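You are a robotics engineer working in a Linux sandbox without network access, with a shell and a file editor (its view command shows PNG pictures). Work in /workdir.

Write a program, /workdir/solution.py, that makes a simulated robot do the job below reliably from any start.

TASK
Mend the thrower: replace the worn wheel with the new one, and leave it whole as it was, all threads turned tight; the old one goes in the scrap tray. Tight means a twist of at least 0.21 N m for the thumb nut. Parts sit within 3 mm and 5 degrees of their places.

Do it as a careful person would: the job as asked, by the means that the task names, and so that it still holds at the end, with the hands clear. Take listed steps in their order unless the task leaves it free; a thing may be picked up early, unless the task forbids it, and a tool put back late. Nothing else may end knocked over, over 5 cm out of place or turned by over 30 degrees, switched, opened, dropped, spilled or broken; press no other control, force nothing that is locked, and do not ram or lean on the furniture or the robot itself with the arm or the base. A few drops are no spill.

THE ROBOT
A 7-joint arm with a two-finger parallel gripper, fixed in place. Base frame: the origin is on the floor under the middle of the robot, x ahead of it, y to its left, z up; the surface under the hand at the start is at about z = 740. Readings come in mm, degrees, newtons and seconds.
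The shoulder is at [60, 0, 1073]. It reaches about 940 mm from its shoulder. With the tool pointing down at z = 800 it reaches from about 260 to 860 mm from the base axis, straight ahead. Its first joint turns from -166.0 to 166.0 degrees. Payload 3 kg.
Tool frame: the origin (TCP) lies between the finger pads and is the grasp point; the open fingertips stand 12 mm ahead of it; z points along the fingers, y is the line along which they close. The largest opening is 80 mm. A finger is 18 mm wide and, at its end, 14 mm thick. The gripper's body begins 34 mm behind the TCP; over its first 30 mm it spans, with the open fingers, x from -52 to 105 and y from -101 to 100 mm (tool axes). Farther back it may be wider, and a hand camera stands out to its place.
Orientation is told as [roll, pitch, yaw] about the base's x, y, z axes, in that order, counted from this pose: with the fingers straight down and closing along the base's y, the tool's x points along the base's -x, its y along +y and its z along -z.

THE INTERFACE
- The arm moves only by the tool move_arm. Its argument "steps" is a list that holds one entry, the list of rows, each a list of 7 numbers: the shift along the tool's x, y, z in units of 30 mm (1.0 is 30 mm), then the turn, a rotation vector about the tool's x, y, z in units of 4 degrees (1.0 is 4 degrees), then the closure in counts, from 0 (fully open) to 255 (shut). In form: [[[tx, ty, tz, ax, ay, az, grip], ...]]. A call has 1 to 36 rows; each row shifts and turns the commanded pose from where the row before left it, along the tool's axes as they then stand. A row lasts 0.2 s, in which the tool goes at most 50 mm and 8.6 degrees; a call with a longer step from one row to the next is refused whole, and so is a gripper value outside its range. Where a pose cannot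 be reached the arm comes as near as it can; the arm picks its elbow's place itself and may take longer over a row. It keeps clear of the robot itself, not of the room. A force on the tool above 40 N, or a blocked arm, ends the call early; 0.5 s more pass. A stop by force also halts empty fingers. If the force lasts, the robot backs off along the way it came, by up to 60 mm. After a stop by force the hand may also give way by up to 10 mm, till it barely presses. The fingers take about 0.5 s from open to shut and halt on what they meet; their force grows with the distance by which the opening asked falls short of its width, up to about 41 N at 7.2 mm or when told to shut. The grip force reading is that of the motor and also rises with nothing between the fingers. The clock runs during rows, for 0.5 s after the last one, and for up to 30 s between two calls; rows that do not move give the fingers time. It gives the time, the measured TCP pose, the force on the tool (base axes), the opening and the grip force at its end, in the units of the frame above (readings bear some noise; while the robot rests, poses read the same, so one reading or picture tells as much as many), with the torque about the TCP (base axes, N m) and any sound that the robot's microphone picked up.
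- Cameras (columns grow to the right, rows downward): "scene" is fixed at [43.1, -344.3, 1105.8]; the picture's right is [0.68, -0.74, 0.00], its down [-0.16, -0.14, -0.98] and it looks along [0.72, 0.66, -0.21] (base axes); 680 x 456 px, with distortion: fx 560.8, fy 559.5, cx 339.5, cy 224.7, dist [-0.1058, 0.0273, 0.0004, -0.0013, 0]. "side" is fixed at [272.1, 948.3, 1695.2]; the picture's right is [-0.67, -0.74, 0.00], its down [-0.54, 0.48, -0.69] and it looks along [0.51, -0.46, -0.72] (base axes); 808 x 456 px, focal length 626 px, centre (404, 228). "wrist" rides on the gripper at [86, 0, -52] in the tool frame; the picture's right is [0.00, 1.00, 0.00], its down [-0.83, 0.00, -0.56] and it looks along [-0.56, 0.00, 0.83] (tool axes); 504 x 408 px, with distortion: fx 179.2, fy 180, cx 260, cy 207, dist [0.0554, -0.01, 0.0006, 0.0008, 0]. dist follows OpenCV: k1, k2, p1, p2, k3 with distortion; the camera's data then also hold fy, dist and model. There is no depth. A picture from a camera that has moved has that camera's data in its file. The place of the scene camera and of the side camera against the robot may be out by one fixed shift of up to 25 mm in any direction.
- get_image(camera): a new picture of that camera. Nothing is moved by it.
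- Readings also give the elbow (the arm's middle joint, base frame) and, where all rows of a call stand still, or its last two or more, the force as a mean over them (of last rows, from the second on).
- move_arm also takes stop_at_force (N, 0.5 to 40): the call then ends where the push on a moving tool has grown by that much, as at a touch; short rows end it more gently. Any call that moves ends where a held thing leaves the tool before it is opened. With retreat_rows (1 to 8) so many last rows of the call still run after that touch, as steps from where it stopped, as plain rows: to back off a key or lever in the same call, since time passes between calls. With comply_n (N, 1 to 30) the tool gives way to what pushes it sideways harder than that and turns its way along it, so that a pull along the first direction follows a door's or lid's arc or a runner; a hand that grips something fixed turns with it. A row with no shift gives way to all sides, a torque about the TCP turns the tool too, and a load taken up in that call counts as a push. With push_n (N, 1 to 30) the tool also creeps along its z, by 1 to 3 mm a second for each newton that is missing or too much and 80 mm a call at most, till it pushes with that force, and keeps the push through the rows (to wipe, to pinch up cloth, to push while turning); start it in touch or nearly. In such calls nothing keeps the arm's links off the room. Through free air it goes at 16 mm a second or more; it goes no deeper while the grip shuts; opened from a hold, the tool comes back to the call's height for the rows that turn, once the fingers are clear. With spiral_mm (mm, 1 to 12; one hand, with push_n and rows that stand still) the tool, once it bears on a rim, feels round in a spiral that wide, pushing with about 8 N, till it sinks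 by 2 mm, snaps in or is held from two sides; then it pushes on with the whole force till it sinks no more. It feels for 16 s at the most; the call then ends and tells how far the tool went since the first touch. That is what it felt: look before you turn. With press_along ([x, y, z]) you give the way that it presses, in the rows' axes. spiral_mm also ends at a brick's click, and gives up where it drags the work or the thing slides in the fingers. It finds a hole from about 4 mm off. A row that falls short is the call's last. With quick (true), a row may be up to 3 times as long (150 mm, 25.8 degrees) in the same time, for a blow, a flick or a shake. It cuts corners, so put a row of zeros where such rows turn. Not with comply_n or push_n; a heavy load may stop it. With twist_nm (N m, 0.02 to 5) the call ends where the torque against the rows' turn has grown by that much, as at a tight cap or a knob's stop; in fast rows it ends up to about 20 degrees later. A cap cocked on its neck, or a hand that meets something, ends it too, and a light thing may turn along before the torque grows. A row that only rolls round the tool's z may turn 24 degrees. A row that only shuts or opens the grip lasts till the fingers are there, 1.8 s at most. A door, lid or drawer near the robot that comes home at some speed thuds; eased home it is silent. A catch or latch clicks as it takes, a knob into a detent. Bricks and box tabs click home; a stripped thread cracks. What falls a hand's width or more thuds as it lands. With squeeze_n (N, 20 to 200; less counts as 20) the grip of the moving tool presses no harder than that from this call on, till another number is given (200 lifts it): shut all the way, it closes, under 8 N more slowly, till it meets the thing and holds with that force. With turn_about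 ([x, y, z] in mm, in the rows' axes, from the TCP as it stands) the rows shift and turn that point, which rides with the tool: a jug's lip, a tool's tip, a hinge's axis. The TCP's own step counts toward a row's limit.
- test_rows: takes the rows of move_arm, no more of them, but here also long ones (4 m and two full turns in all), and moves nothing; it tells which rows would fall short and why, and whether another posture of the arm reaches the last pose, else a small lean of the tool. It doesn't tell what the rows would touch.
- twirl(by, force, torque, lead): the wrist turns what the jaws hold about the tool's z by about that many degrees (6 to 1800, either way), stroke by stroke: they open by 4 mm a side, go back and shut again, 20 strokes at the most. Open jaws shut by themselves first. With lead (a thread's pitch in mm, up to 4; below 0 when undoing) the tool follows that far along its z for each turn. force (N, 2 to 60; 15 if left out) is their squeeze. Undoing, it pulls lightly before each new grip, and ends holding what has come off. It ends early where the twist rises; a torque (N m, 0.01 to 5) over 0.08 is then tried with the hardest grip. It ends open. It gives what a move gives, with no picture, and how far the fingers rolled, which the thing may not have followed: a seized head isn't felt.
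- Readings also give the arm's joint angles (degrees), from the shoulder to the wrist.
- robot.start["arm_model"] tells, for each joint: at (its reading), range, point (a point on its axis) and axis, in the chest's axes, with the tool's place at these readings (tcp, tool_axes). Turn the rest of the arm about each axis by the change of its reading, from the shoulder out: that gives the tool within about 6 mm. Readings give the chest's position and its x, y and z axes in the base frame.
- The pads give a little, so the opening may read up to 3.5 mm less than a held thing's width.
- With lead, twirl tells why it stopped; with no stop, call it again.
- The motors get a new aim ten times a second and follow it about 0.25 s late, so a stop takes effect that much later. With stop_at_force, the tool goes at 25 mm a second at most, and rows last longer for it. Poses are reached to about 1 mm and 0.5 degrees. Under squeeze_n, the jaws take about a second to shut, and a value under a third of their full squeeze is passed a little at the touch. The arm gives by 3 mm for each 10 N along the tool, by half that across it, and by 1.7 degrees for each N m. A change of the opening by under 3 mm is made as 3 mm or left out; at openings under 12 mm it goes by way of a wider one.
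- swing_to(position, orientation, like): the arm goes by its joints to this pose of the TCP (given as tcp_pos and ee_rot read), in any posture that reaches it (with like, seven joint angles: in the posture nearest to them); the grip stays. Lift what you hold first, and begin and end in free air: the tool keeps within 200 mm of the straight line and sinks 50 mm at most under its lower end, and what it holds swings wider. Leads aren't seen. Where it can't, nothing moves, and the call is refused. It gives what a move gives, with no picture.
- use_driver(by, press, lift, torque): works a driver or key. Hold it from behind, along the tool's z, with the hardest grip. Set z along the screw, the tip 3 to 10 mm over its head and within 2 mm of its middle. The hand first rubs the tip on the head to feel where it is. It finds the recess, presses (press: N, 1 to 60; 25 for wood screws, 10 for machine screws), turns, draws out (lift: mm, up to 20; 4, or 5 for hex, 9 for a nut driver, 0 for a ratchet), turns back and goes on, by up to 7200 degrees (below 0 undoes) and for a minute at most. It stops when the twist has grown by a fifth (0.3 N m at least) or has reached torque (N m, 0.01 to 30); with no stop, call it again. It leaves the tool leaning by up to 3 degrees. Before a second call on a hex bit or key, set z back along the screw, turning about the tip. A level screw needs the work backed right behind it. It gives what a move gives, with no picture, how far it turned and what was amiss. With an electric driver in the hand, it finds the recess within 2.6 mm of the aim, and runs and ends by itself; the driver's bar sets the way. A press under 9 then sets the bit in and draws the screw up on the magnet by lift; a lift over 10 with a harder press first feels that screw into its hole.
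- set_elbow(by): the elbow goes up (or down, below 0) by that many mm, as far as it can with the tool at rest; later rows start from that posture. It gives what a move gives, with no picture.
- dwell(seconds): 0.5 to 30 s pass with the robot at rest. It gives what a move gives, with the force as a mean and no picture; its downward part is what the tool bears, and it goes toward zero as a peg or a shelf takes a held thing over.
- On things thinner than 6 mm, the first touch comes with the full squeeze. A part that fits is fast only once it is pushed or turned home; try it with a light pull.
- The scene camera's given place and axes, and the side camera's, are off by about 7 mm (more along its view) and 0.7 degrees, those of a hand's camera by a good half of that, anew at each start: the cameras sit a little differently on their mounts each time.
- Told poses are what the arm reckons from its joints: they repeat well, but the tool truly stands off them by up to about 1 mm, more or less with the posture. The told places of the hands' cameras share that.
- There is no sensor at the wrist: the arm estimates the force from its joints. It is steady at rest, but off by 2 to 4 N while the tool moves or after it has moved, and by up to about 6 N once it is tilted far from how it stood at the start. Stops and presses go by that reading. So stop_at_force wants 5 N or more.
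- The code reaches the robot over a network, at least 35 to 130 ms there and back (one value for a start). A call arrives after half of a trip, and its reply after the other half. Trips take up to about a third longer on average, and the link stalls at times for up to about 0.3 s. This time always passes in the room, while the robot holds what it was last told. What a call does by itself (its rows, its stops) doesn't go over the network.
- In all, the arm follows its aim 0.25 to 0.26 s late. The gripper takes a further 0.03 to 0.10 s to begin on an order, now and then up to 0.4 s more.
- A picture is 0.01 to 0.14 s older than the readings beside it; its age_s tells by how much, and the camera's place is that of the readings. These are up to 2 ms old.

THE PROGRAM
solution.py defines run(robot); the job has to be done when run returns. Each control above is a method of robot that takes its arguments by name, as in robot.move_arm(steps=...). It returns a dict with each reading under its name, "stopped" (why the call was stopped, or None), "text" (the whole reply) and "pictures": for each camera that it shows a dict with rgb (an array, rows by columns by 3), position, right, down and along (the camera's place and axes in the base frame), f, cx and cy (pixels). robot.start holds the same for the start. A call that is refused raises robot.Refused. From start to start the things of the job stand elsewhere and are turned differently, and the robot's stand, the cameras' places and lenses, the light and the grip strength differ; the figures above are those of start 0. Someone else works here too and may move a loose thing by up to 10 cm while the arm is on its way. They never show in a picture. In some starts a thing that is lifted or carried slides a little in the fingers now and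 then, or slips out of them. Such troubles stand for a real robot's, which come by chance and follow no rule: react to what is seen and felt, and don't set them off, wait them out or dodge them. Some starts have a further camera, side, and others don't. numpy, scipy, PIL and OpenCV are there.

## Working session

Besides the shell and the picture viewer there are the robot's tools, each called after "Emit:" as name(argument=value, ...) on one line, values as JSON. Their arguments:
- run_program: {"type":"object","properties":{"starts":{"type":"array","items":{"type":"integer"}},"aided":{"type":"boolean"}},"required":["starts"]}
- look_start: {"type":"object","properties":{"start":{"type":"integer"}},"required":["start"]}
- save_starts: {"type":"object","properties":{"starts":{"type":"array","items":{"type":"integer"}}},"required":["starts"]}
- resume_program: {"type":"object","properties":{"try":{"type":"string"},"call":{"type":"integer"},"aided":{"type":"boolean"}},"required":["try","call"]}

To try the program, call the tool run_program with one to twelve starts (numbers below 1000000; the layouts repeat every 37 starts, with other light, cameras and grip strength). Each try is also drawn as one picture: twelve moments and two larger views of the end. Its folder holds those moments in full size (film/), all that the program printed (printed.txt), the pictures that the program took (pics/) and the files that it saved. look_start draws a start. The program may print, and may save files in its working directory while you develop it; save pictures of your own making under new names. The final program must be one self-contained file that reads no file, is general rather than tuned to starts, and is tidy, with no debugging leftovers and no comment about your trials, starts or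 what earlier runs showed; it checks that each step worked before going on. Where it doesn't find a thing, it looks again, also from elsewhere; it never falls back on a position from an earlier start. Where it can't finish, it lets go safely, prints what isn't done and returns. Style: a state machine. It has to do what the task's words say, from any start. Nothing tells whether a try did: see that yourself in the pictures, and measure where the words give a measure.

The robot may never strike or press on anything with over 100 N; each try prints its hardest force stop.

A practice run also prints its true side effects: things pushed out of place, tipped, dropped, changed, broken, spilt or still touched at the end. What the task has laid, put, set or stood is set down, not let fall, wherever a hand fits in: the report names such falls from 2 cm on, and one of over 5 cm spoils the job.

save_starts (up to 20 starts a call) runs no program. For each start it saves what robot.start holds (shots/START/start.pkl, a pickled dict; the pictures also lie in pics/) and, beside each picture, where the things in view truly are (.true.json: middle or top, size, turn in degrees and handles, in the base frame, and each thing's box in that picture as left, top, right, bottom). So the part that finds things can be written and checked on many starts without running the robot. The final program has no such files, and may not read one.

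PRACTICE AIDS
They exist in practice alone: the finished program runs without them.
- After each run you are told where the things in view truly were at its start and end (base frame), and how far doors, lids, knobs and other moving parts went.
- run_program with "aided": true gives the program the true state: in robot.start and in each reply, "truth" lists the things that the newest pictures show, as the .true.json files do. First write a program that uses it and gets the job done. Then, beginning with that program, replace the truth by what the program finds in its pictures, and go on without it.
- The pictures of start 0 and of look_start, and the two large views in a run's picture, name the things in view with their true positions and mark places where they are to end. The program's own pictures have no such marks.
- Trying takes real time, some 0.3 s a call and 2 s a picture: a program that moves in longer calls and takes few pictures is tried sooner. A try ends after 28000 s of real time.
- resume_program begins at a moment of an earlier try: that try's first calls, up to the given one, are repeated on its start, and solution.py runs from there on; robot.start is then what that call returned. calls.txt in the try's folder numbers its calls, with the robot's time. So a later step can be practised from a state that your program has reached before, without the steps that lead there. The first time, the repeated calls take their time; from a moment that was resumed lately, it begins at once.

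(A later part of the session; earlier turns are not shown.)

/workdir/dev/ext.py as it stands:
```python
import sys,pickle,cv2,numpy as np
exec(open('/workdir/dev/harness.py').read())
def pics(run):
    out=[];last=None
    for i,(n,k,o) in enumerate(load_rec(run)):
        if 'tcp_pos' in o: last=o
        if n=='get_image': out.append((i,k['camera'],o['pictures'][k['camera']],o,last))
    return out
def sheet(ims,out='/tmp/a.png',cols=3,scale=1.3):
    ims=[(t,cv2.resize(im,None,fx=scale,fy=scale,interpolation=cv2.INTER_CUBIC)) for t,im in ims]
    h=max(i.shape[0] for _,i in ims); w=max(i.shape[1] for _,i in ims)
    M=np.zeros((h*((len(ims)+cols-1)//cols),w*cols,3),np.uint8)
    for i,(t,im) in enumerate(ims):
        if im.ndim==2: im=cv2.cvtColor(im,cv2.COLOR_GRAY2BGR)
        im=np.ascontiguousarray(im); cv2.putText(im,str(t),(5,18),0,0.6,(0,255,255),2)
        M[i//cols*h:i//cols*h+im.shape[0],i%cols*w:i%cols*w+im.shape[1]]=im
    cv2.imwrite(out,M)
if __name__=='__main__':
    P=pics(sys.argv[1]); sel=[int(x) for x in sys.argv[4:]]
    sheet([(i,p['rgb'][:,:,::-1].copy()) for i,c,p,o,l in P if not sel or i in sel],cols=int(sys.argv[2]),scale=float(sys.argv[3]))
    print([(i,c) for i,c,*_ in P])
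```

View /tmp/c.png

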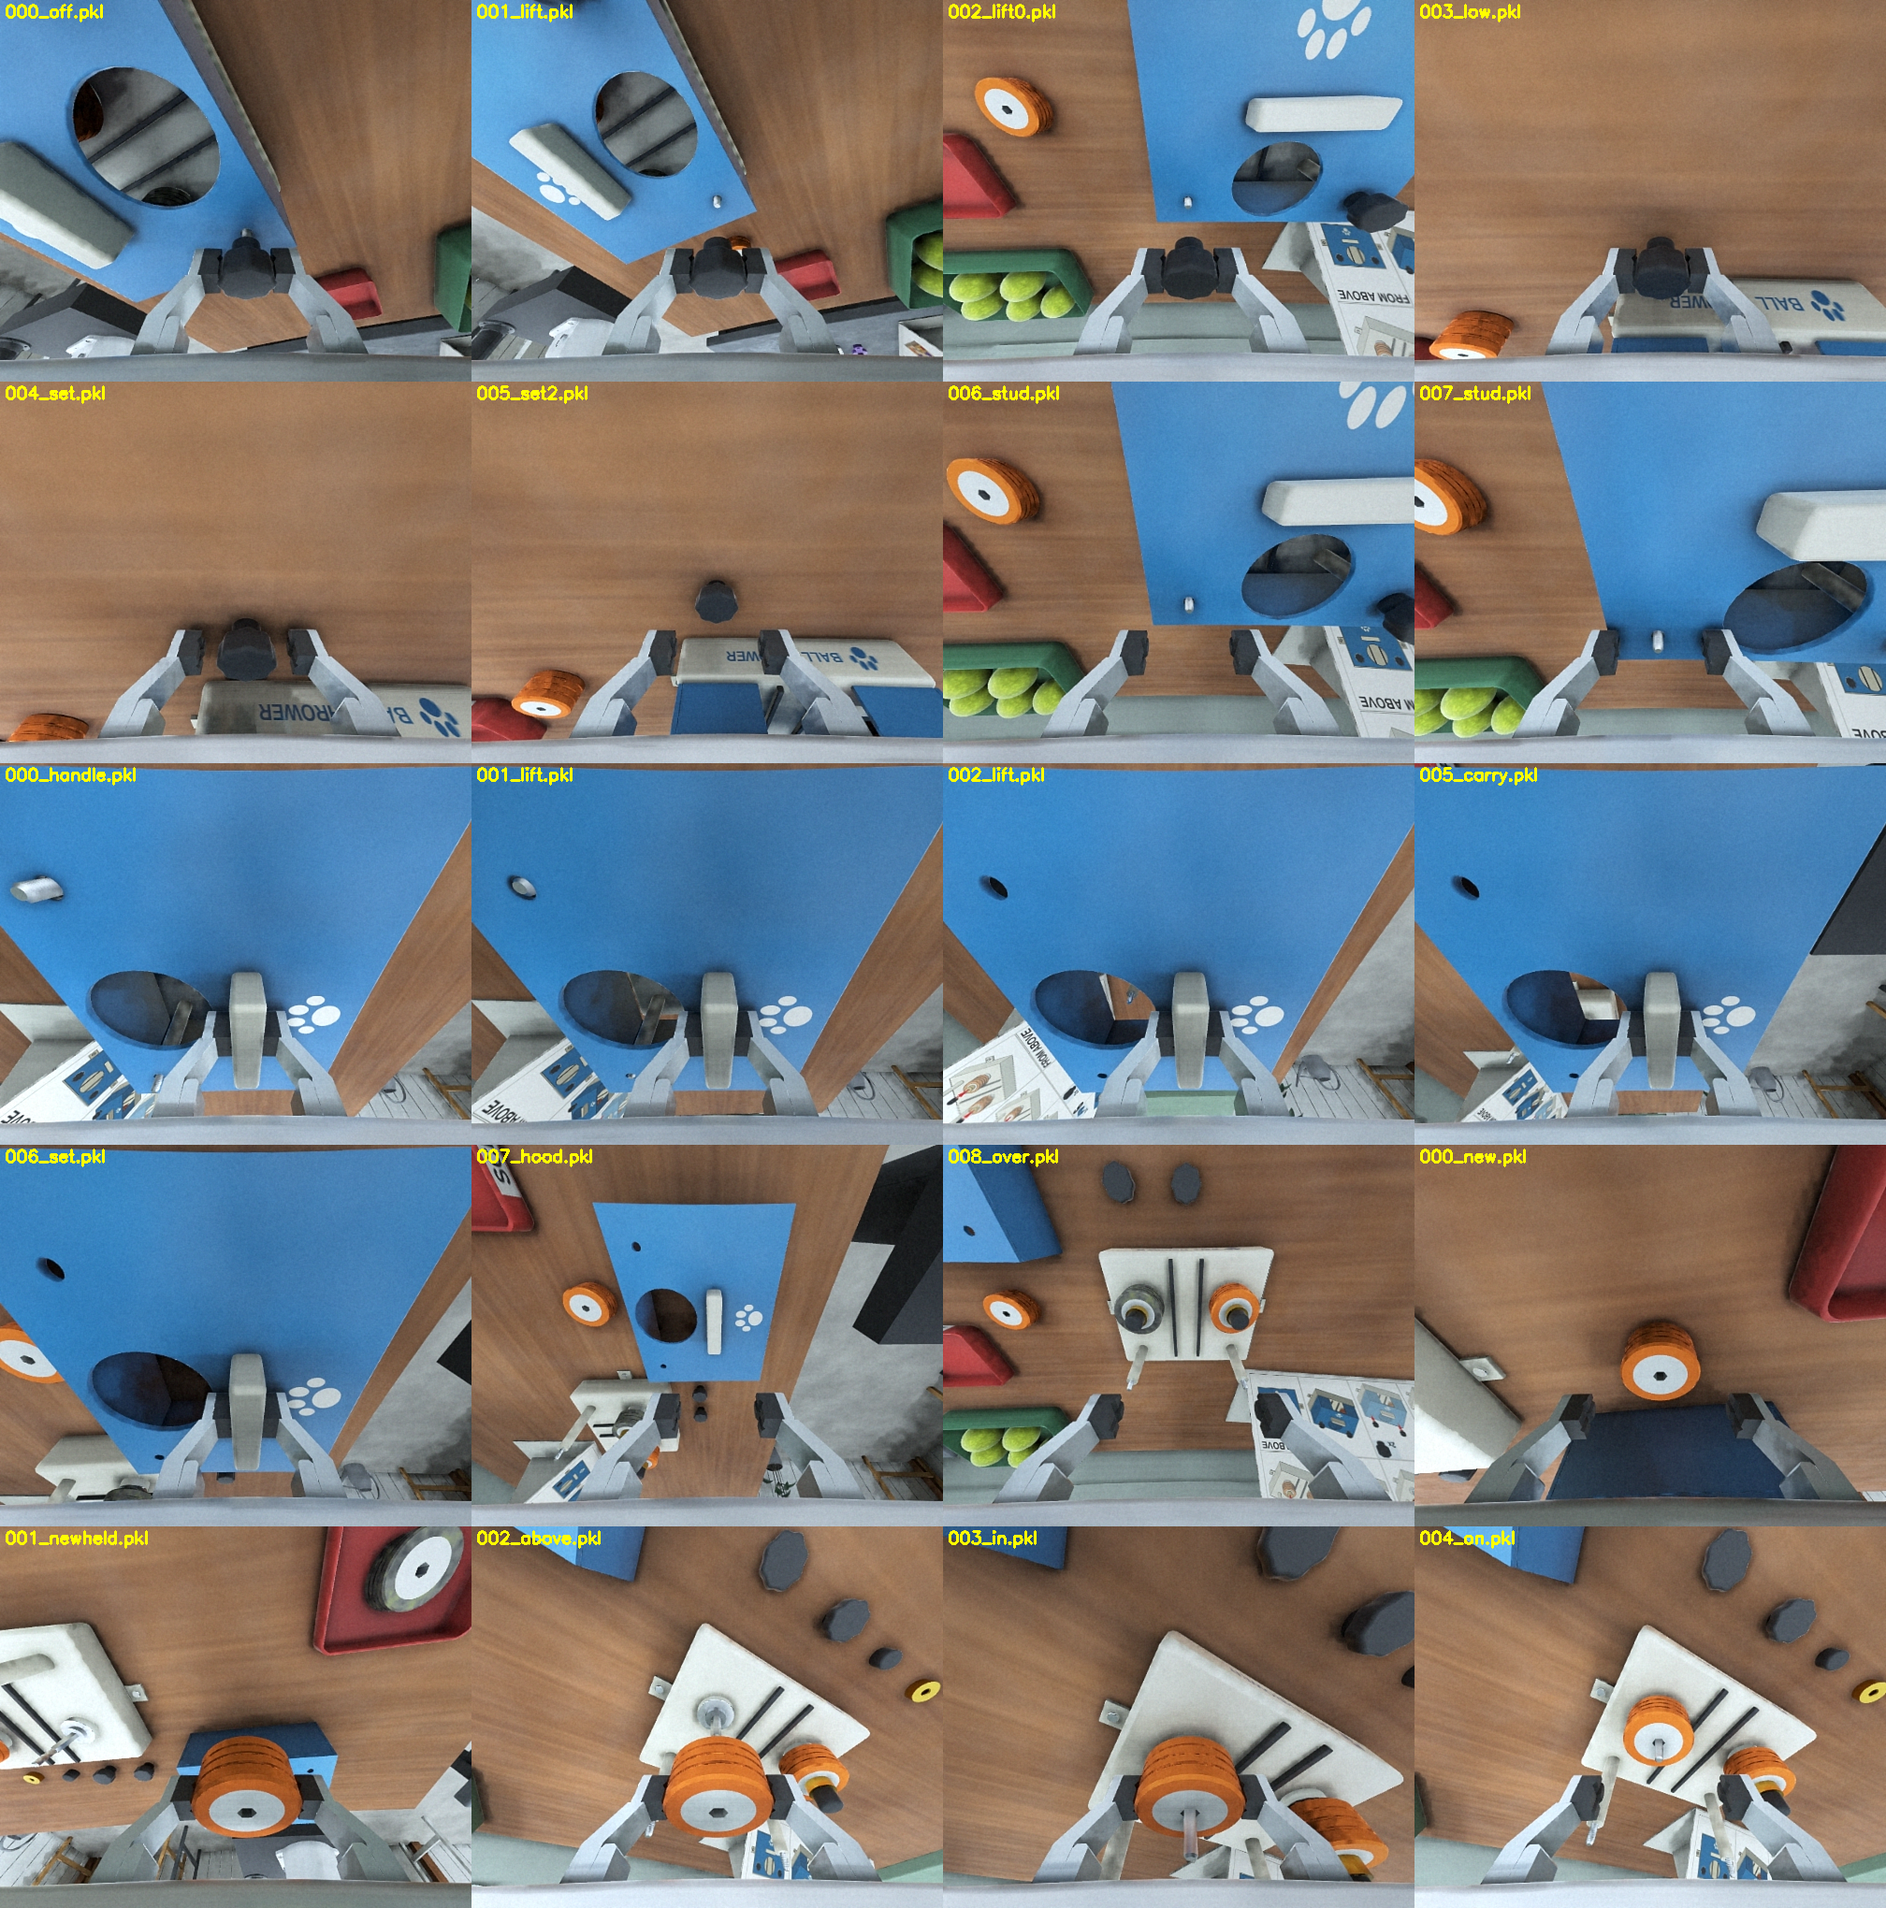

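```bash
cd /workdir/dev; cp p1_arm.py p1_old.py; cat > p1_arm.py <<'E'
"""Mend the ball thrower: swap the worn wheel for the new one and close it up again.

Lengths are in mm, angles in degrees, forces in N. A "yaw" of the hand is its turn about the
vertical; a "lean" tips it about the closing line of the fingers so that its camera rises.
"""
from dataclasses import dataclass
from enum import Enum

import cv2
import numpy as np
from scipy import ndimage
from scipy.optimize import least_squares
from scipy.spatial.transform import Rotation


class Trouble(Exception):
    """A step did not work; the state machine decides what follows."""


# ---------------------------------------------------------------------------- geometry
UP = np.array([0.0, 0.0, 1.0])
TOOL_DOWN = np.diag([-1.0, 1.0, -1.0])


def turn_z(angle):
    return Rotation.from_euler("z", angle, degrees=True).as_matrix()


def turn_by(vector):
    return Rotation.from_rotvec(vector, degrees=True).as_matrix()


def attitude(yaw, lean=0.0):
    """The tool's axes (columns) for a yaw and a lean."""
    return Rotation.from_euler("yz", [lean, yaw], degrees=True).as_matrix() @ TOOL_DOWN


def wrap(angle, period=360.0):
    return (angle + period / 2) % period - period / 2


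def at_height(point, z):
    return np.array([point[0], point[1], z], float)


def apart(a, b):
    """Distance between two points as seen from above."""
    return float(np.hypot(a[0] - b[0], a[1] - b[1]))


def ring(radius, z=0.0, count=32):
    angles = np.linspace(0, 2 * np.pi, count, endpoint=False)
    return np.stack([radius * np.cos(angles), radius * np.sin(angles), np.full(count, z)], 1)


@dataclass
class Pose:
    place: np.ndarray
    axes: np.ndarray

    def at(self, local):
        return self.place + np.asarray(local, float) @ self.axes.T

    def local(self, points):
        return (np.asarray(points, float) - self.place) @ self.axes

    def angle_to(self, other):
        return float(np.degrees(Rotation.from_matrix(self.axes.T @ other.axes).magnitude()))

    @property
    def yaw(self):
        return float(np.degrees(np.arctan2(self.axes[1, 0], self.axes[0, 0])))


# ---------------------------------------------------------------------------- the arm
FINGER_TIP = 12.0            # the fingertips stand this far ahead of the TCP
WIDE_OPEN = 80.0
FULL_SQUEEZE = 200
TOUCH, BUMP = 7.0, 12.0      # growth of force that counts as a touch, and as something in the way
WRIST_BACK, WRIST_SIDE = 207.0, 88.0     # from the TCP to the centre of the wrist
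WRIST_REACH = (215.0, 708.0)             # the wrist is kept at such distances from the shoulder
YAW_RANGE = (-100.0, 200.0)              # what the last joint allows, from the arm's bearing


class Arm:
    """Moves the tool through poses given in the base frame and keeps the last readings."""

    def __init__(self, robot):
        self.robot = robot
        start = robot.start
        self.shoulder = np.add(start["chest position"], start["arm_model"]["point"][1])
        self.gap = WIDE_OPEN
        self._read(start)
        self.aim, self.aim_axes = self.pos.copy(), self.axes.copy()

    def _read(self, reply):
        self.pos = np.array(reply["tcp_pos"], float)
        self.axes = Rotation.from_euler("xyz", reply["ee_rot"], degrees=True).as_matrix() @ TOOL_DOWN
        self.opening = reply["opening"]
        self.twist = reply["moment"][2]
        self.stopped = reply["stopped"]
        self.heard = str(reply.get("heard", ""))

    def bearing(self, point):
        return float(np.degrees(np.arctan2(point[1] - self.shoulder[1], point[0] - self.shoulder[0])))

    def usable_yaw(self, yaw, point):
        """The same yaw, counted so that it lies in the last joint's range at that point."""
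        middle = self.bearing(point) + np.mean(YAW_RANGE)
        return middle + wrap(yaw - middle)

    @property
    def yaw(self):
        return self.usable_yaw(np.degrees(np.arctan2(-self.aim_axes[0, 1], self.aim_axes[1, 1])), self.aim)

    @property
    def lean(self):
        return float(np.degrees(np.arctan2(self.aim_axes[2, 0], -self.aim_axes[2, 2])))

    def stretch(self, point, axes):
        """How far from the shoulder the wrist has to be for a pose."""
        arm = point - WRIST_BACK * axes[:, 2] - self.shoulder
        axial = arm @ axes[:, 2]
        return np.hypot(axial, np.linalg.norm(arm - axial * axes[:, 2]) - WRIST_SIDE)

    def reaches(self, point, yaw, lean=0.0):
        roll = self.usable_yaw(yaw, point) - self.bearing(point)
        return (WRIST_REACH[0] <= self.stretch(point, attitude(yaw, lean)) <= WRIST_REACH[1]
                and YAW_RANGE[0] <= roll <= YAW_RANGE[1] + lean / 2)

    def within_reach(self, point, axes):
        """The point, drawn towards the robot as far as the arm's length demands."""
        inward = -turn_z(self.bearing(point))[:, 0]
        for _ in range(100):
            if self.stretch(point, axes) > WRIST_REACH[1] + 4:
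                point = point + 4 * inward
        return point

    def follow(self, poses, free=False, **options):
        """Runs rows through each (position, axes, gap). Returns whether the last one was reached.

        In free air the known aim is drawn a little towards the readings, so it cannot drift.
        """
        rows, ends = [], []
        pos, axes = self.aim, self.aim_axes
        for goal, goal_axes, gap in poses:
            turn = Rotation.from_matrix(axes.T @ goal_axes).as_rotvec(degrees=True)
            shift = goal - pos
            only_rolls = np.linalg.norm(shift) + np.linalg.norm(turn[:2]) < 1e-6
            count = int(max(np.linalg.norm(turn) / (23.9 if only_rolls else 8.5), np.linalg.norm(shift) / 49)) + 1
            for _ in range(count):
                row = np.r_[axes.T @ shift / count / 30, turn / count / 4, 255 * (1 - gap / WIDE_OPEN)]
                rows.append([round(float(value), 7) for value in row])
                pos, axes = pos + shift / count, axes @ turn_by(turn / count)
                ends.append((pos, axes, gap))
        for first in range(0, len(rows), 36):
            origin = self.aim
            self._read(self.robot.move_arm(steps=[rows[first:first + 36]], **options))
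            self.aim, self.aim_axes, self.gap = ends[first:first + 36][-1]
            if self.stopped and "row's line" in self.stopped:
                line = (self.aim - origin) / max(np.linalg.norm(self.aim - origin), 1e-6)
                self.aim = origin + line * ((self.pos - origin) @ line)
            elif self.stopped or "push_n" in options:
                self.aim, self.aim_axes = self.pos.copy(), self.axes.copy()
            if self.stopped:
                return False
        if free:
            lag = Rotation.from_matrix(self.aim_axes.T @ self.axes).as_rotvec(degrees=True)
            self.aim = self.aim + 0.3 * (self.pos - self.aim)
            self.aim_axes = self.aim_axes @ turn_by(0.3 * lag)
        return True

    def run(self, poses, **options):
        """Like follow, for a way on which nothing should stop the hand."""
        if not self.follow(poses, **options):
            raise Trouble(f"the arm was {self.stopped.split(';')[0]}")

    def line(self, start, goal, step, axes=None, gap=None):
        """Poses along a straight line, in an attitude that stays."""
        axes, gap = self.aim_axes if axes is None else axes, self.gap if gap is None else gap
        count = int(np.linalg.norm(goal - start) / step) + 1
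        return [(start + (goal - start) * k / count, axes, gap) for k in range(1, count + 1)]

    def sweep(self, point, first, last, lean, gap):
        """Poses that turn the hand about the vertical through a point, from one yaw to another."""
        count = int(abs(last - first) / (8.4 if lean else 23.8)) + 1
        return [(point, attitude(yaw, lean), gap) for yaw in np.linspace(first, last, count + 1)[1:]]

    def travel(self, goal, yaw, lean, height, gap=None):
        """Up to a height, across, and straight down to the goal."""
        gap = self.gap if gap is None else gap
        yaw = self.usable_yaw(yaw, goal)
        start, end = at_height(self.aim, max(self.aim[2], height)), at_height(goal, max(goal[2], height))
        poses = self.line(self.aim, start, 30) if start[2] > self.aim[2] + 1 else []
        count = int(max(np.linalg.norm(end - start) / 35, np.hypot(yaw - self.yaw, lean - self.lean) / 8.3)) + 1
        for share in np.linspace(0, 1, count + 1)[1:]:
            axes = attitude(self.yaw + (yaw - self.yaw) * share, self.lean + (lean - self.lean) * share)
            poses.append((self.within_reach(start + (end - start) * share, axes), axes, gap))
        if end[2] > goal[2] + 1:
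            poses += poses[-1:] + self.line(end, goal, 25, axes, gap)
        self.run(poses + poses[-1:], free=True)

    def shift(self, goal, step=20):
        self.run(self.line(self.aim, goal, step) + [(goal, self.aim_axes, self.gap)], free=True)

    def rise(self, by, step=8):
        self.shift(self.aim + by * UP, step)

    def lower(self, z, step=2.5, force=TOUCH):
        """Goes straight down. Returns whether something stopped the hand above that height."""
        if self.follow(self.line(self.aim, at_height(self.aim, z), step), stop_at_force=force):
            return False
        if "force" not in self.stopped:
            raise Trouble(f"the arm was {self.stopped.split(';')[0]}")
        return True

    def set_gap(self, gap, squeeze=FULL_SQUEEZE):
        self.run([(self.aim, self.aim_axes, gap)], squeeze_n=squeeze)

    def feel_for_hole(self, push, spiral):
        """Pushes straight down and circles until what is held sinks onto its pin."""
        axes = self.aim_axes
        self.follow([(self.aim, axes, self.gap)] * 3, push_n=push, spiral_mm=spiral,
                    press_along=[float(value) for value in -axes[2]])

E
cat > p2_parts.py <<'E'

# ---------------------------------------------------------------------------- the thrower
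# Its own frame has the origin in the middle of the hood's top, x towards the back, y to the left.
TABLE_ABOUT = 740.0
HOOD_HALF = np.array([82.0, 102.1])
HOOD_TOP = 115.0             # above the table, when it is on the thrower
HOOD_HEIGHT = 72.0
HANDLE = np.array([-14.0, 0.0, 13.0])
HANDLE_WIDTH, KNOB_TOP = 15.0, 24.0
BALL_HOLE = (40.0, 0.0, 35.0, 35.0)                     # middle and half axes
PAW = [(-62.85, 0.0, 8.2, 9.15), (-45.5, 5.55, 5.8, 4.2), (-45.5, -5.55, 5.8, 4.2),
       (-53.75, 13.5, 4.9, 3.9), (-53.75, -13.5, 4.9, 3.9)]
STUDS = [(56.0, -72.0), (56.0, 72.0)]
SHAFTS = [(-25.0, -57.0), (-25.0, 57.0)]
STUD_TOP, CAP_TOP = 8.0, -9.0
HUB_RADIUS = 18.0
TRAY_SIZE, TRAY_FLOOR, TRAY_RIM = (134.0, 114.0), 4.0, 30.0
PITCH, THREAD_LENGTH = 1.0, 6.0
TIGHT = 0.21                 # N m

# Colours as log ratios (red/green, green/blue), counted from those of the table's wood.
WOOD, GREY, BLUE, RED, ORANGE, BRASS, GREEN, LIME = range(8)
HUES = np.array([(0.0, 0.0), (-0.35, -0.28), (-0.95, -0.6), (0.6, -0.24),
                 (0.33, 0.45), (-0.03, 0.62), (-0.72, -0.05), (-0.5, 0.5)], np.float32)


@dataclass(frozen=True)
class Part:
    """A kind of round part. Heights count from its foot."""
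    name: str
    colours: tuple
    drums: tuple             # radius, bottom and top of each cylinder of its shape
    width: float             # the opening that it reads when held
    grip: float              # height at which it is held
    seat: float              # height of its foot in the thrower's frame
    pin: float               # how far its pin or stud stands above that seat

    @property
    def radius(self):
        return max(drum[0] for drum in self.drums)

    @property
    def height(self):
        return self.drums[-1][2]

    @property
    def open_gap(self):
        return min(self.width + 18, WIDE_OPEN)


NUT = Part("thumb nut", (GREY,), ((8.0, 0.0, 9.0), (14.5, 9.0, 24.0)), 28.5, 17.0, 0.0, 10.0)
CAP = Part("shaft cap", (GREY,), ((9.5, 0.0, 14.0),), 18.1, 13.5, -23.0, 10.0)
SPACER = Part("spacer", (BRASS, ORANGE), ((12.0, 0.0, 8.5),), 23.0, 13.0, -32.0, 19.0)
NEW_WHEEL = Part("new wheel", (ORANGE,), ((28.0, 0.0, 28.0),), 55.6, 22.0, -60.0, 47.0)
WORN_WHEEL = Part("worn wheel", (GREY, LIME, GREEN), ((28.0, 0.0, 28.0),), 55.6, 22.0, -60.0, 47.0)

E
cat > p3_vision.py <<'E'

# ---------------------------------------------------------------------------- seeing
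class View:
    """A picture with its camera. The mount is the camera's error: a shift and a turn."""

    def __init__(self, picture, mount=np.zeros(6), tool=None):
        self.rgb = picture["rgb"].astype(np.float32)
        self.lens = np.array([[picture["f"], 0, picture["cx"]],
                              [0, picture.get("fy", picture["f"]), picture["cy"]], [0, 0, 1]])
        self.distortion = np.array(picture.get("dist", np.zeros(5)), float)
        axes = np.array([picture["right"], picture["down"], picture["along"]]).T
        self.told = Pose(np.array(picture["position"], float), Rotation.from_matrix(axes).as_matrix())
        self.remount(mount)
        self.tool = tool
        self.colours = self._classify()

    def remount(self, mount):
        self.camera = Pose(self.told.at(mount[:3]), self.told.axes @ turn_by(mount[3:]))

    def _classify(self):
        """The colour class of each pixel. The wood is the commonest of the warm hues."""
        logs = np.log(cv2.GaussianBlur(self.rgb, (0, 0), 0.7) + 10)
        hue = logs[..., :2] - logs[..., 1:]
        wood = np.median(hue[-20:].reshape(-1, 2), 0) - HUES[GREY] if self.tool else -HUES[GREY]
        for spread in (0.2, 0.12, 0.08):
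            near = hue[np.linalg.norm(hue - wood, axis=2) < spread]
            if len(near) > 2000:
                wood = np.median(near, 0)
        return np.linalg.norm((hue - wood)[:, :, None] - HUES, axis=3).argmin(2)

    def project(self, points):
        seen = self.camera.local(points)
        x, y = np.moveaxis(seen[..., :2] / np.maximum(seen[..., 2:], 1e-3), -1, 0)
        k1, k2, p1, p2 = self.distortion[:4]
        r2 = np.minimum(x * x + y * y, 4.5)
        gain = 1 + k1 * r2 + k2 * r2 * r2
        bent = np.stack([x * gain + 2 * p1 * x * y + p2 * (r2 + 2 * x * x),
                         y * gain + p1 * (r2 + 2 * y * y) + 2 * p2 * x * y], -1)
        return np.clip(bent * np.diag(self.lens)[:2] + self.lens[:2, 2], -3000, 3000)

    def on_level(self, pixel, z):
        """Where the ray through a pixel meets a level plane."""
        flat = cv2.undistortPoints(np.array([[pixel]], float), self.lens, self.distortion).ravel()
        ray = self.camera.axes @ np.r_[flat, 1.0]
        return self.camera.place + ray * (z - self.camera.place[2]) / min(ray[2], -0.05)

    def sample(self, layer, points):
        """A layer's values where points show; NaN outside the picture."""
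        return sample(layer, self.project(points))

    def mask(self, *colours):
        return np.isin(self.colours, colours)

    def beyond_fingers(self):
        """The pixels that the hand does not cover."""
        clear = np.ones(self.colours.shape, bool)
        if self.tool:
            clear[int(self.project(self.tool.at((10, 0, FINGER_TIP)))[1]) - 2:] = False
        return clear

    def outline(self, drums, pose):
        """The pixels that a round thing would cover."""
        canvas = np.zeros(self.colours.shape, np.uint8)
        for radius, bottom, top in drums:
            corners = self.project(pose.at(np.vstack([ring(radius, bottom), ring(radius, top)])))
            hull = cv2.convexHull(np.round(corners * 16).astype(np.int32))
            cv2.fillConvexPoly(canvas, hull, 255, cv2.LINE_AA, 4)
        return canvas > 240

    def share(self, colours, points):
        """The part of these points that shows one of these colours."""
        return float(np.nan_to_num(self.sample(self.mask(*colours), points)).mean())


def sample(layer, pixels):
    return ndimage.map_coordinates(layer.astype(np.float32), [pixels[..., 1], pixels[..., 0]], order=1, cval=np.nan)


def level_grid(centre, half, step):
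    """Points on a level square, indexed by x, then y."""
    line = np.arange(-half, half + step / 2, step)
    x, y = np.meshgrid(line, line, indexing="ij")
    return centre + np.stack([x, y, 0 * x], -1)


def blobs(mask, least):
    """The connected regions of a mask, with their holes filled, largest first."""
    count, labels, stats, _ = cv2.connectedComponentsWithStats(mask.astype(np.uint8), connectivity=4)
    order = sorted(range(1, count), key=lambda label: -stats[label, cv2.CC_STAT_AREA])
    return [ndimage.binary_fill_holes(labels == label) for label in order[:25]
            if stats[label, cv2.CC_STAT_AREA] >= least]


def middle_of(mask):
    rows, columns = np.nonzero(mask)
    return np.array([columns.mean(), rows.mean()])


def blue_spot(view, z):
    """Roughly where the largest blue thing is, or None."""
    found = blobs(ndimage.binary_opening(view.mask(BLUE), iterations=2), 500)
    return view.on_level(middle_of(found[0]), z) if found else None


def match_hood(view, near):
    """The hood's rough pose near a point at the height of its top, by its pattern; or None."""
    step, half = 3.0, 141.0
    grid = level_grid(near, 2.2 * half, step)
    blue = np.nan_to_num(view.sample(view.mask(BLUE), grid) * 2 - 1)
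    best_score, best = 0.0, None
    for yaw in range(0, 360, 4):
        local = level_grid(np.zeros(3), half, step) @ turn_z(yaw)
        outside = (np.abs(local[..., :2]) - HOOD_HALF).max(2)
        pattern = np.select([outside < 0, outside < 12], [1.0, -1.0])
        pattern[(np.abs(local[..., :2] - HANDLE[:2]) < (12, 38)).all(2)] = 0.0
        for (x, y, rx, ry), weight in [(BALL_HOLE, -0.5)] + [(mark, -5.0) for mark in PAW]:
            pattern[np.hypot((local[..., 0] - x) / rx, (local[..., 1] - y) / ry) < 1] = weight
        scores = cv2.matchTemplate(blue, pattern.astype(np.float32), cv2.TM_CCORR) / np.abs(pattern).sum()
        if scores.max() > best_score:
            best_score, edge = scores.max(), len(pattern) // 2
            row, column = np.unravel_index(scores.argmax(), scores.shape)
            best = Pose(grid[row + edge, column + edge], turn_z(yaw))
    return best if best_score > 0.45 else None


def hood_edges():
    """Points on the edges of the hood's blue top, the ways out of the blue, and which are walls."""
    points, outward, walls = [], [], []
    along = np.linspace(-1, 1, 34)[1:-1, None]
    for side in np.array([(1, 0, 0), (-1, 0, 0), (0, 1, 0), (0, -1, 0)], float):
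        points.append((side + along * np.cross(UP, side)) * np.r_[HOOD_HALF, 0])
        outward.append(np.tile(side, (len(along), 1)))
        walls += [True] * len(along)
    for x, y, rx, ry in [BALL_HOLE] + PAW:
        circle = ring(1.0, count=int(rx) + 6)
        points.append(circle * (rx, ry, 0) + (x, y, 0))
        outward.append(-circle)
        walls += [rx > 20] * len(circle)
    return np.vstack(points), np.vstack(outward), np.array(walls)


def find_hood_edges(view, pose, reach):
    """For each edge point, where the blue ends within some pixels of it, and the way across."""
    points, outward, walls = hood_edges()
    points, outward = pose.at(points), outward @ pose.axes.T
    pixels = view.project(points)
    tangent = view.project(points + 0.5 * np.cross(pose.axes[:, 2], outward)) - pixels
    across = tangent[:, ::-1] * (-1, 1) / (np.linalg.norm(tangent, axis=1, keepdims=True) + 1e-9)
    across *= np.sign(((view.project(points + 0.5 * outward) - pixels) * across).sum(1, keepdims=True))
    steps = np.arange(-reach - 1, reach + 1.01, 0.25)
    profile = sample(view.rgb[..., 2] - view.rgb[..., 0], pixels[:, None] + steps[:, None] * across[:, None])
    fall = -4 * ndimage.gaussian_filter1d(np.nan_to_num(profile), 2.5, axis=1, order=1, mode="nearest")
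    peak = fall[:, 4:-4].argmax(1) + 4
    before, top, after = (fall[np.arange(len(peak)), peak + k] for k in (-1, 0, 1))
    offset = steps[peak] + np.clip((before - after) / (8 * np.minimum(before - 2 * top + after, -1e-6)), -1, 1)
    hides_wall = ((view.camera.place - points) * outward).sum(1) < 0
    good = ~np.isnan(profile).any(1) & (top > 12) & (top >= before) & (top >= after)
    good &= np.where(walls, hides_wall, reach < 5)
    return good, (pixels + offset[:, None] * across)[good], across[good]


def fit_hood(views, pose, doubt, mount=None):
    """The hood's exact pose from its edges, or None. Doubt is how far each of the pose's shifts
    and turns may be off. With a mount given, the camera's error is fitted too and left in it."""
    points = hood_edges()[0]
    doubt = np.r_[doubt, [] if mount is None else (20, 20, 20, 4, 4, 4)]
    values = np.r_[np.zeros(6), [] if mount is None else mount] / doubt

    def apply(values):
        values = values * doubt
        if mount is not None:
            mount[:] = values[6:]
            for view in views:
                view.remount(mount)
        return Pose(pose.place + values[:3], turn_by(values[3:6]) @ pose.axes)

    def misses(values, edges):
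        placed = apply(values).at(points)
        return np.concatenate([((view.project(placed[good]) - found) * across).sum(1)
                               for view, (good, found, across) in zip(views, edges)] + [values])

    for reach in (16, 8, 4, 2, 2):
        edges = [find_hood_edges(view, apply(values), reach) for view in views]
        values = least_squares(misses, values, loss="cauchy", f_scale=max(0.4, reach / 6), args=(edges,)).x
    agreeing = (np.abs(misses(values, edges)) < 0.8).sum() - len(values)
    return apply(values) if agreeing >= 60 * len(views) else None


def find_standing(view, part, z):
    """The places of all things in view that look like this part standing on a level, with how
    well their outlines match."""
    found = []
    for blob in blobs(view.mask(*part.colours) & view.beyond_fingers(), 40):
        middle, rise = middle_of(blob), z + part.height / 2
        place = seen = at_height(view.on_level(middle, rise), z)
        for _ in range(3):
            outline = view.outline(part.drums, Pose(place, np.eye(3)))
            if not 0.5 < outline.sum() / blob.sum() < 2:
                break
            place = place + seen - at_height(view.on_level(middle_of(outline), rise), z)
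        else:
            found.append((place, (outline & blob).sum() / (outline | blob).sum()))
    return found


def find_tray(view, z):
    """The pose of the red tray (x along its length) on a level, or None."""
    for blob in blobs(ndimage.binary_closing(view.mask(RED) & view.beyond_fingers(), iterations=2), 300):
        border = max(cv2.findContours(blob.astype(np.uint8), cv2.RETR_EXTERNAL, cv2.CHAIN_APPROX_NONE)[0], key=len)
        corners = np.float32([view.on_level(pixel, z + TRAY_RIM)[:2] for pixel in cv2.convexHull(border)[:, 0]])
        middle, size, angle = cv2.minAreaRect(corners)
        if np.abs(np.array(sorted(size, reverse=True)) - TRAY_SIZE).max() < 25:
            return Pose(at_height(middle, z), turn_z(angle + 90 * (size[1] > size[0])))
    return None


def find_hub(view, top):
    """The middle of a wheel's white hub near a place on its top, and the yaw of a corner of its
    hexagonal bore; or None."""
    grid = level_grid(top, 30, 0.25)
    offsets = (grid - top)[..., :2]
    white = np.nan_to_num(view.sample(view.rgb[..., 2], grid))
    bright = np.percentile(white[np.linalg.norm(offsets, axis=2) < HUB_RADIUS - 4], 70)
    for blob in blobs(white > 0.65 * bright, 4000):
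        middle = offsets[blob].mean(0)
        if np.linalg.norm(middle) < 10 and abs(np.sqrt(blob.sum() / np.pi) / 4 - HUB_RADIUS) < 2:
            dark = np.clip(0.85 - white / bright, 0, 0.6) * (np.linalg.norm(offsets - middle, axis=2) < 6.5)
            spokes = (offsets - np.average(offsets, (0, 1), dark[..., None] * np.ones(2) + 1e-9)) @ (1, 1j)
            corner = np.angle((dark * (np.abs(spokes) > 2.5) * np.exp(6j * np.angle(spokes))).sum(), deg=True) / 6
            return top + np.r_[middle, 0], corner
    return None

E
cat > t2.py <<'E'
import sys,time,glob,json
for f in ('p1_arm','p2_parts','p3_vision'): exec(open(f'/workdir/dev/{f}.py').read())
from ext import *
np.set_printoptions(suppress=True,linewidth=200,precision=2)
def tool(o): return Pose(np.array(o['tcp_pos']),Rotation.from_euler("xyz", o["ee_rot"], degrees=True).as_matrix() @ TOOL_DOWN)
PAL=np.array([(60,90,140),(128,128,128),(255,100,0),(0,0,255),(0,140,255),(0,255,255),(0,128,0),(100,255,150)],np.uint8)
def old(f,mount=np.zeros(6)):
    d=pickle.load(open(glob.glob(f'/workdir/runs/{f}*.pkl')[0],'rb')); return View(d['pic'],mount,Pose(d['p'],d['R'])),d['o']
if __name__=='__main__':
    ims=[]
    for s in range(37):
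        st=pickle.load(open(f'/workdir/shots/{s}/start.pkl','rb')); v=View(st['pictures']['wrist'],tool=tool(st))
        h=[t for f in glob.glob(f'/workdir/shots/{s}/pics/*.true.json') for t in json.load(open(f))['things'] if t['name']=='blue hood'][0]
        b=blue_spot(v,835); t=time.time(); m=match_hood(v,at_height(b,855)); t=time.time()-t
        b2=blue_spot(View(st['pictures']['scene']),825)
        print(s,(b-h['centre'])[:2],(b2-h['centre'])[:2],m and ((m.place-h['centre'])[:2],wrap(m.yaw-h['yaw']-90)),round(t,2))
        if s in (0,1,6,10,20,22,33,35): ims.append((s,PAL[v.colours]))
    for f in ['006_start2/010','006_start2/015','007_start2/002','006_start2/000']: ims.append((f,PAL[old(f)[0].colours]))
    sheet(ims,cols=4,scale=.95)
E
python t2.py
```

```text
0 [-31.41  -1.39] [ 53.42 -13.77] (array([-65.61, -32.59]), -172.0) 0.15
1 [-22.64   1.8 ] [  6.7  -24.68] (array([-47.84, -44.4 ]), 179.0) 0.14
2 [-8.96  5.27] [ 1.78 -4.59] (array([ 1.84, -1.93]), 0.0) 0.14
3 [-27.42  62.89] [ 1.08 15.21] (array([-7.62, -1.31]), 0.0) 0.14
4 [-33.03  59.26] [20.24 -3.27] (array([-7.23, -4.94]), 0.0) 0.14
5 [-14.48   2.45] [-4.85 10.78] (array([-0.68, -7.75]), 0.0) 0.14
6 [-12.54   3.18] [9.12 0.13] (array([1.26, 1.98]), 0.0) 0.14
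7 [-10.78   5.42] [59.99  8.21] (array([ 3.02, 10.22]), 0.0) 0.14
8 [-32.36  -1.25] [ 7.89 -0.73] (array([-12.56,   0.55]), 4.0) 0.14
9 [-14.81  -4.48] [-2.16 10.88] (array([-1.01, -2.68]), 0.0) 0.14
10 [  10.96 -130.42] [-11.29  26.1 ] None 0.14
11 [-17.98  -2.97] [-15.32  16.58] (array([ -4.18, -13.17]), 0.0) 0.14
12 [-17.35  -0.34] [4.07 1.56] (array([-3.55, -1.54]), 0.0) 0.14
13 [-16.18  -9.44] [  1.54 -17.61] (array([ -5.38, -10.64]), 0.0) 0.14
14 [-29.32   7.02] [ 5.36 -1.93] (array([-9.52,  2.82]), 4.0) 0.14
15 [-15.22  -0.22] [ -7.66 -12.39] (array([-4.42, -4.42]), 0.0) 0.14
16 [-12.12   2.53] [  6.85 -14.64] (array([-1.32,  1.33]), 0.0) 0.14
17 [-33.25  -9.71] [45.54 15.5 ] (array([-58.45, -19.91]), 16.0) 0.14
18 [-21.43   4.76] [-17.9   32.77] (array([-7.63,  0.56]), 4.0) 0.13
19 [-11.56   0.57] [ 7.55 13.62] (array([-0.76, -0.63]), 0.0) 0.14
20 [-9.27 -1.94] [-1.34 -0.92] (array([ 4.53, -0.14]), 0.0) 0.13
21 [-10.11   6.85] [ 12.04 -40.37] (array([0.69, 2.65]), 0.0) 0.13
22 [-14.09   5.25] [-3.58  9.18] (array([-3.29,  1.05]), 0.0) 0.14
23 [-16.61  -3.25] [ 15.46 -64.15] (array([-5.81, -4.45]), 4.0) 0.14
24 [-22.12  -9.41] [11.77 14.75] (array([-8.32, -7.61]), 0.0) 0.14
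25 [-15.82  -4.72] [22.43 35.25] (array([-5.02, -8.92]), -4.0) 0.13
26 [-24.82  -8.14] [ 2.11 -3.86] (array([-14.02, -12.34]), 0.0) 0.14
27 [-33.22  55.43] [  5.67 -52.79] (array([-13.42,  -5.77]), -4.0) 0.14
28 [-39.48  -1.84] [-19.47  86.28] (array([-22.68,  -6.04]), -4.0) 0.14
29 [-20.44   7.74] [ 2.9 22.5] (array([2.36, 0.54]), -1.0) 0.15
30 [-24.02  -4.46] [56.71  7.47] (array([-4.22, -5.66]), -4.0) 0.15
31 [-19.38  -8.09] [-3.44  7.41] (array([-2.58, -6.29]), 0.0) 0.15
32 [-21.38  -3.21] [ 3.72 -8.97] (array([-4.58, -4.41]), 0.0) 0.14
33 [-41.27 -66.12] [11.93  7.04] (array([-12.47,  -1.32]), -4.0) 0.14
34 [-22.54 -19.98] [-49.32  37.09] (array([-2.74, -6.18]), -1.0) 0.14
35 [-14.73  -6.02] [ 8.67 -6.76] (array([ -3.93, -10.22]), 0.0) 0.14
36 [-25.18  -0.96] [ 28.22 -41.8 ] (array([-5.38, -2.16]), 0.0) 0.14
```

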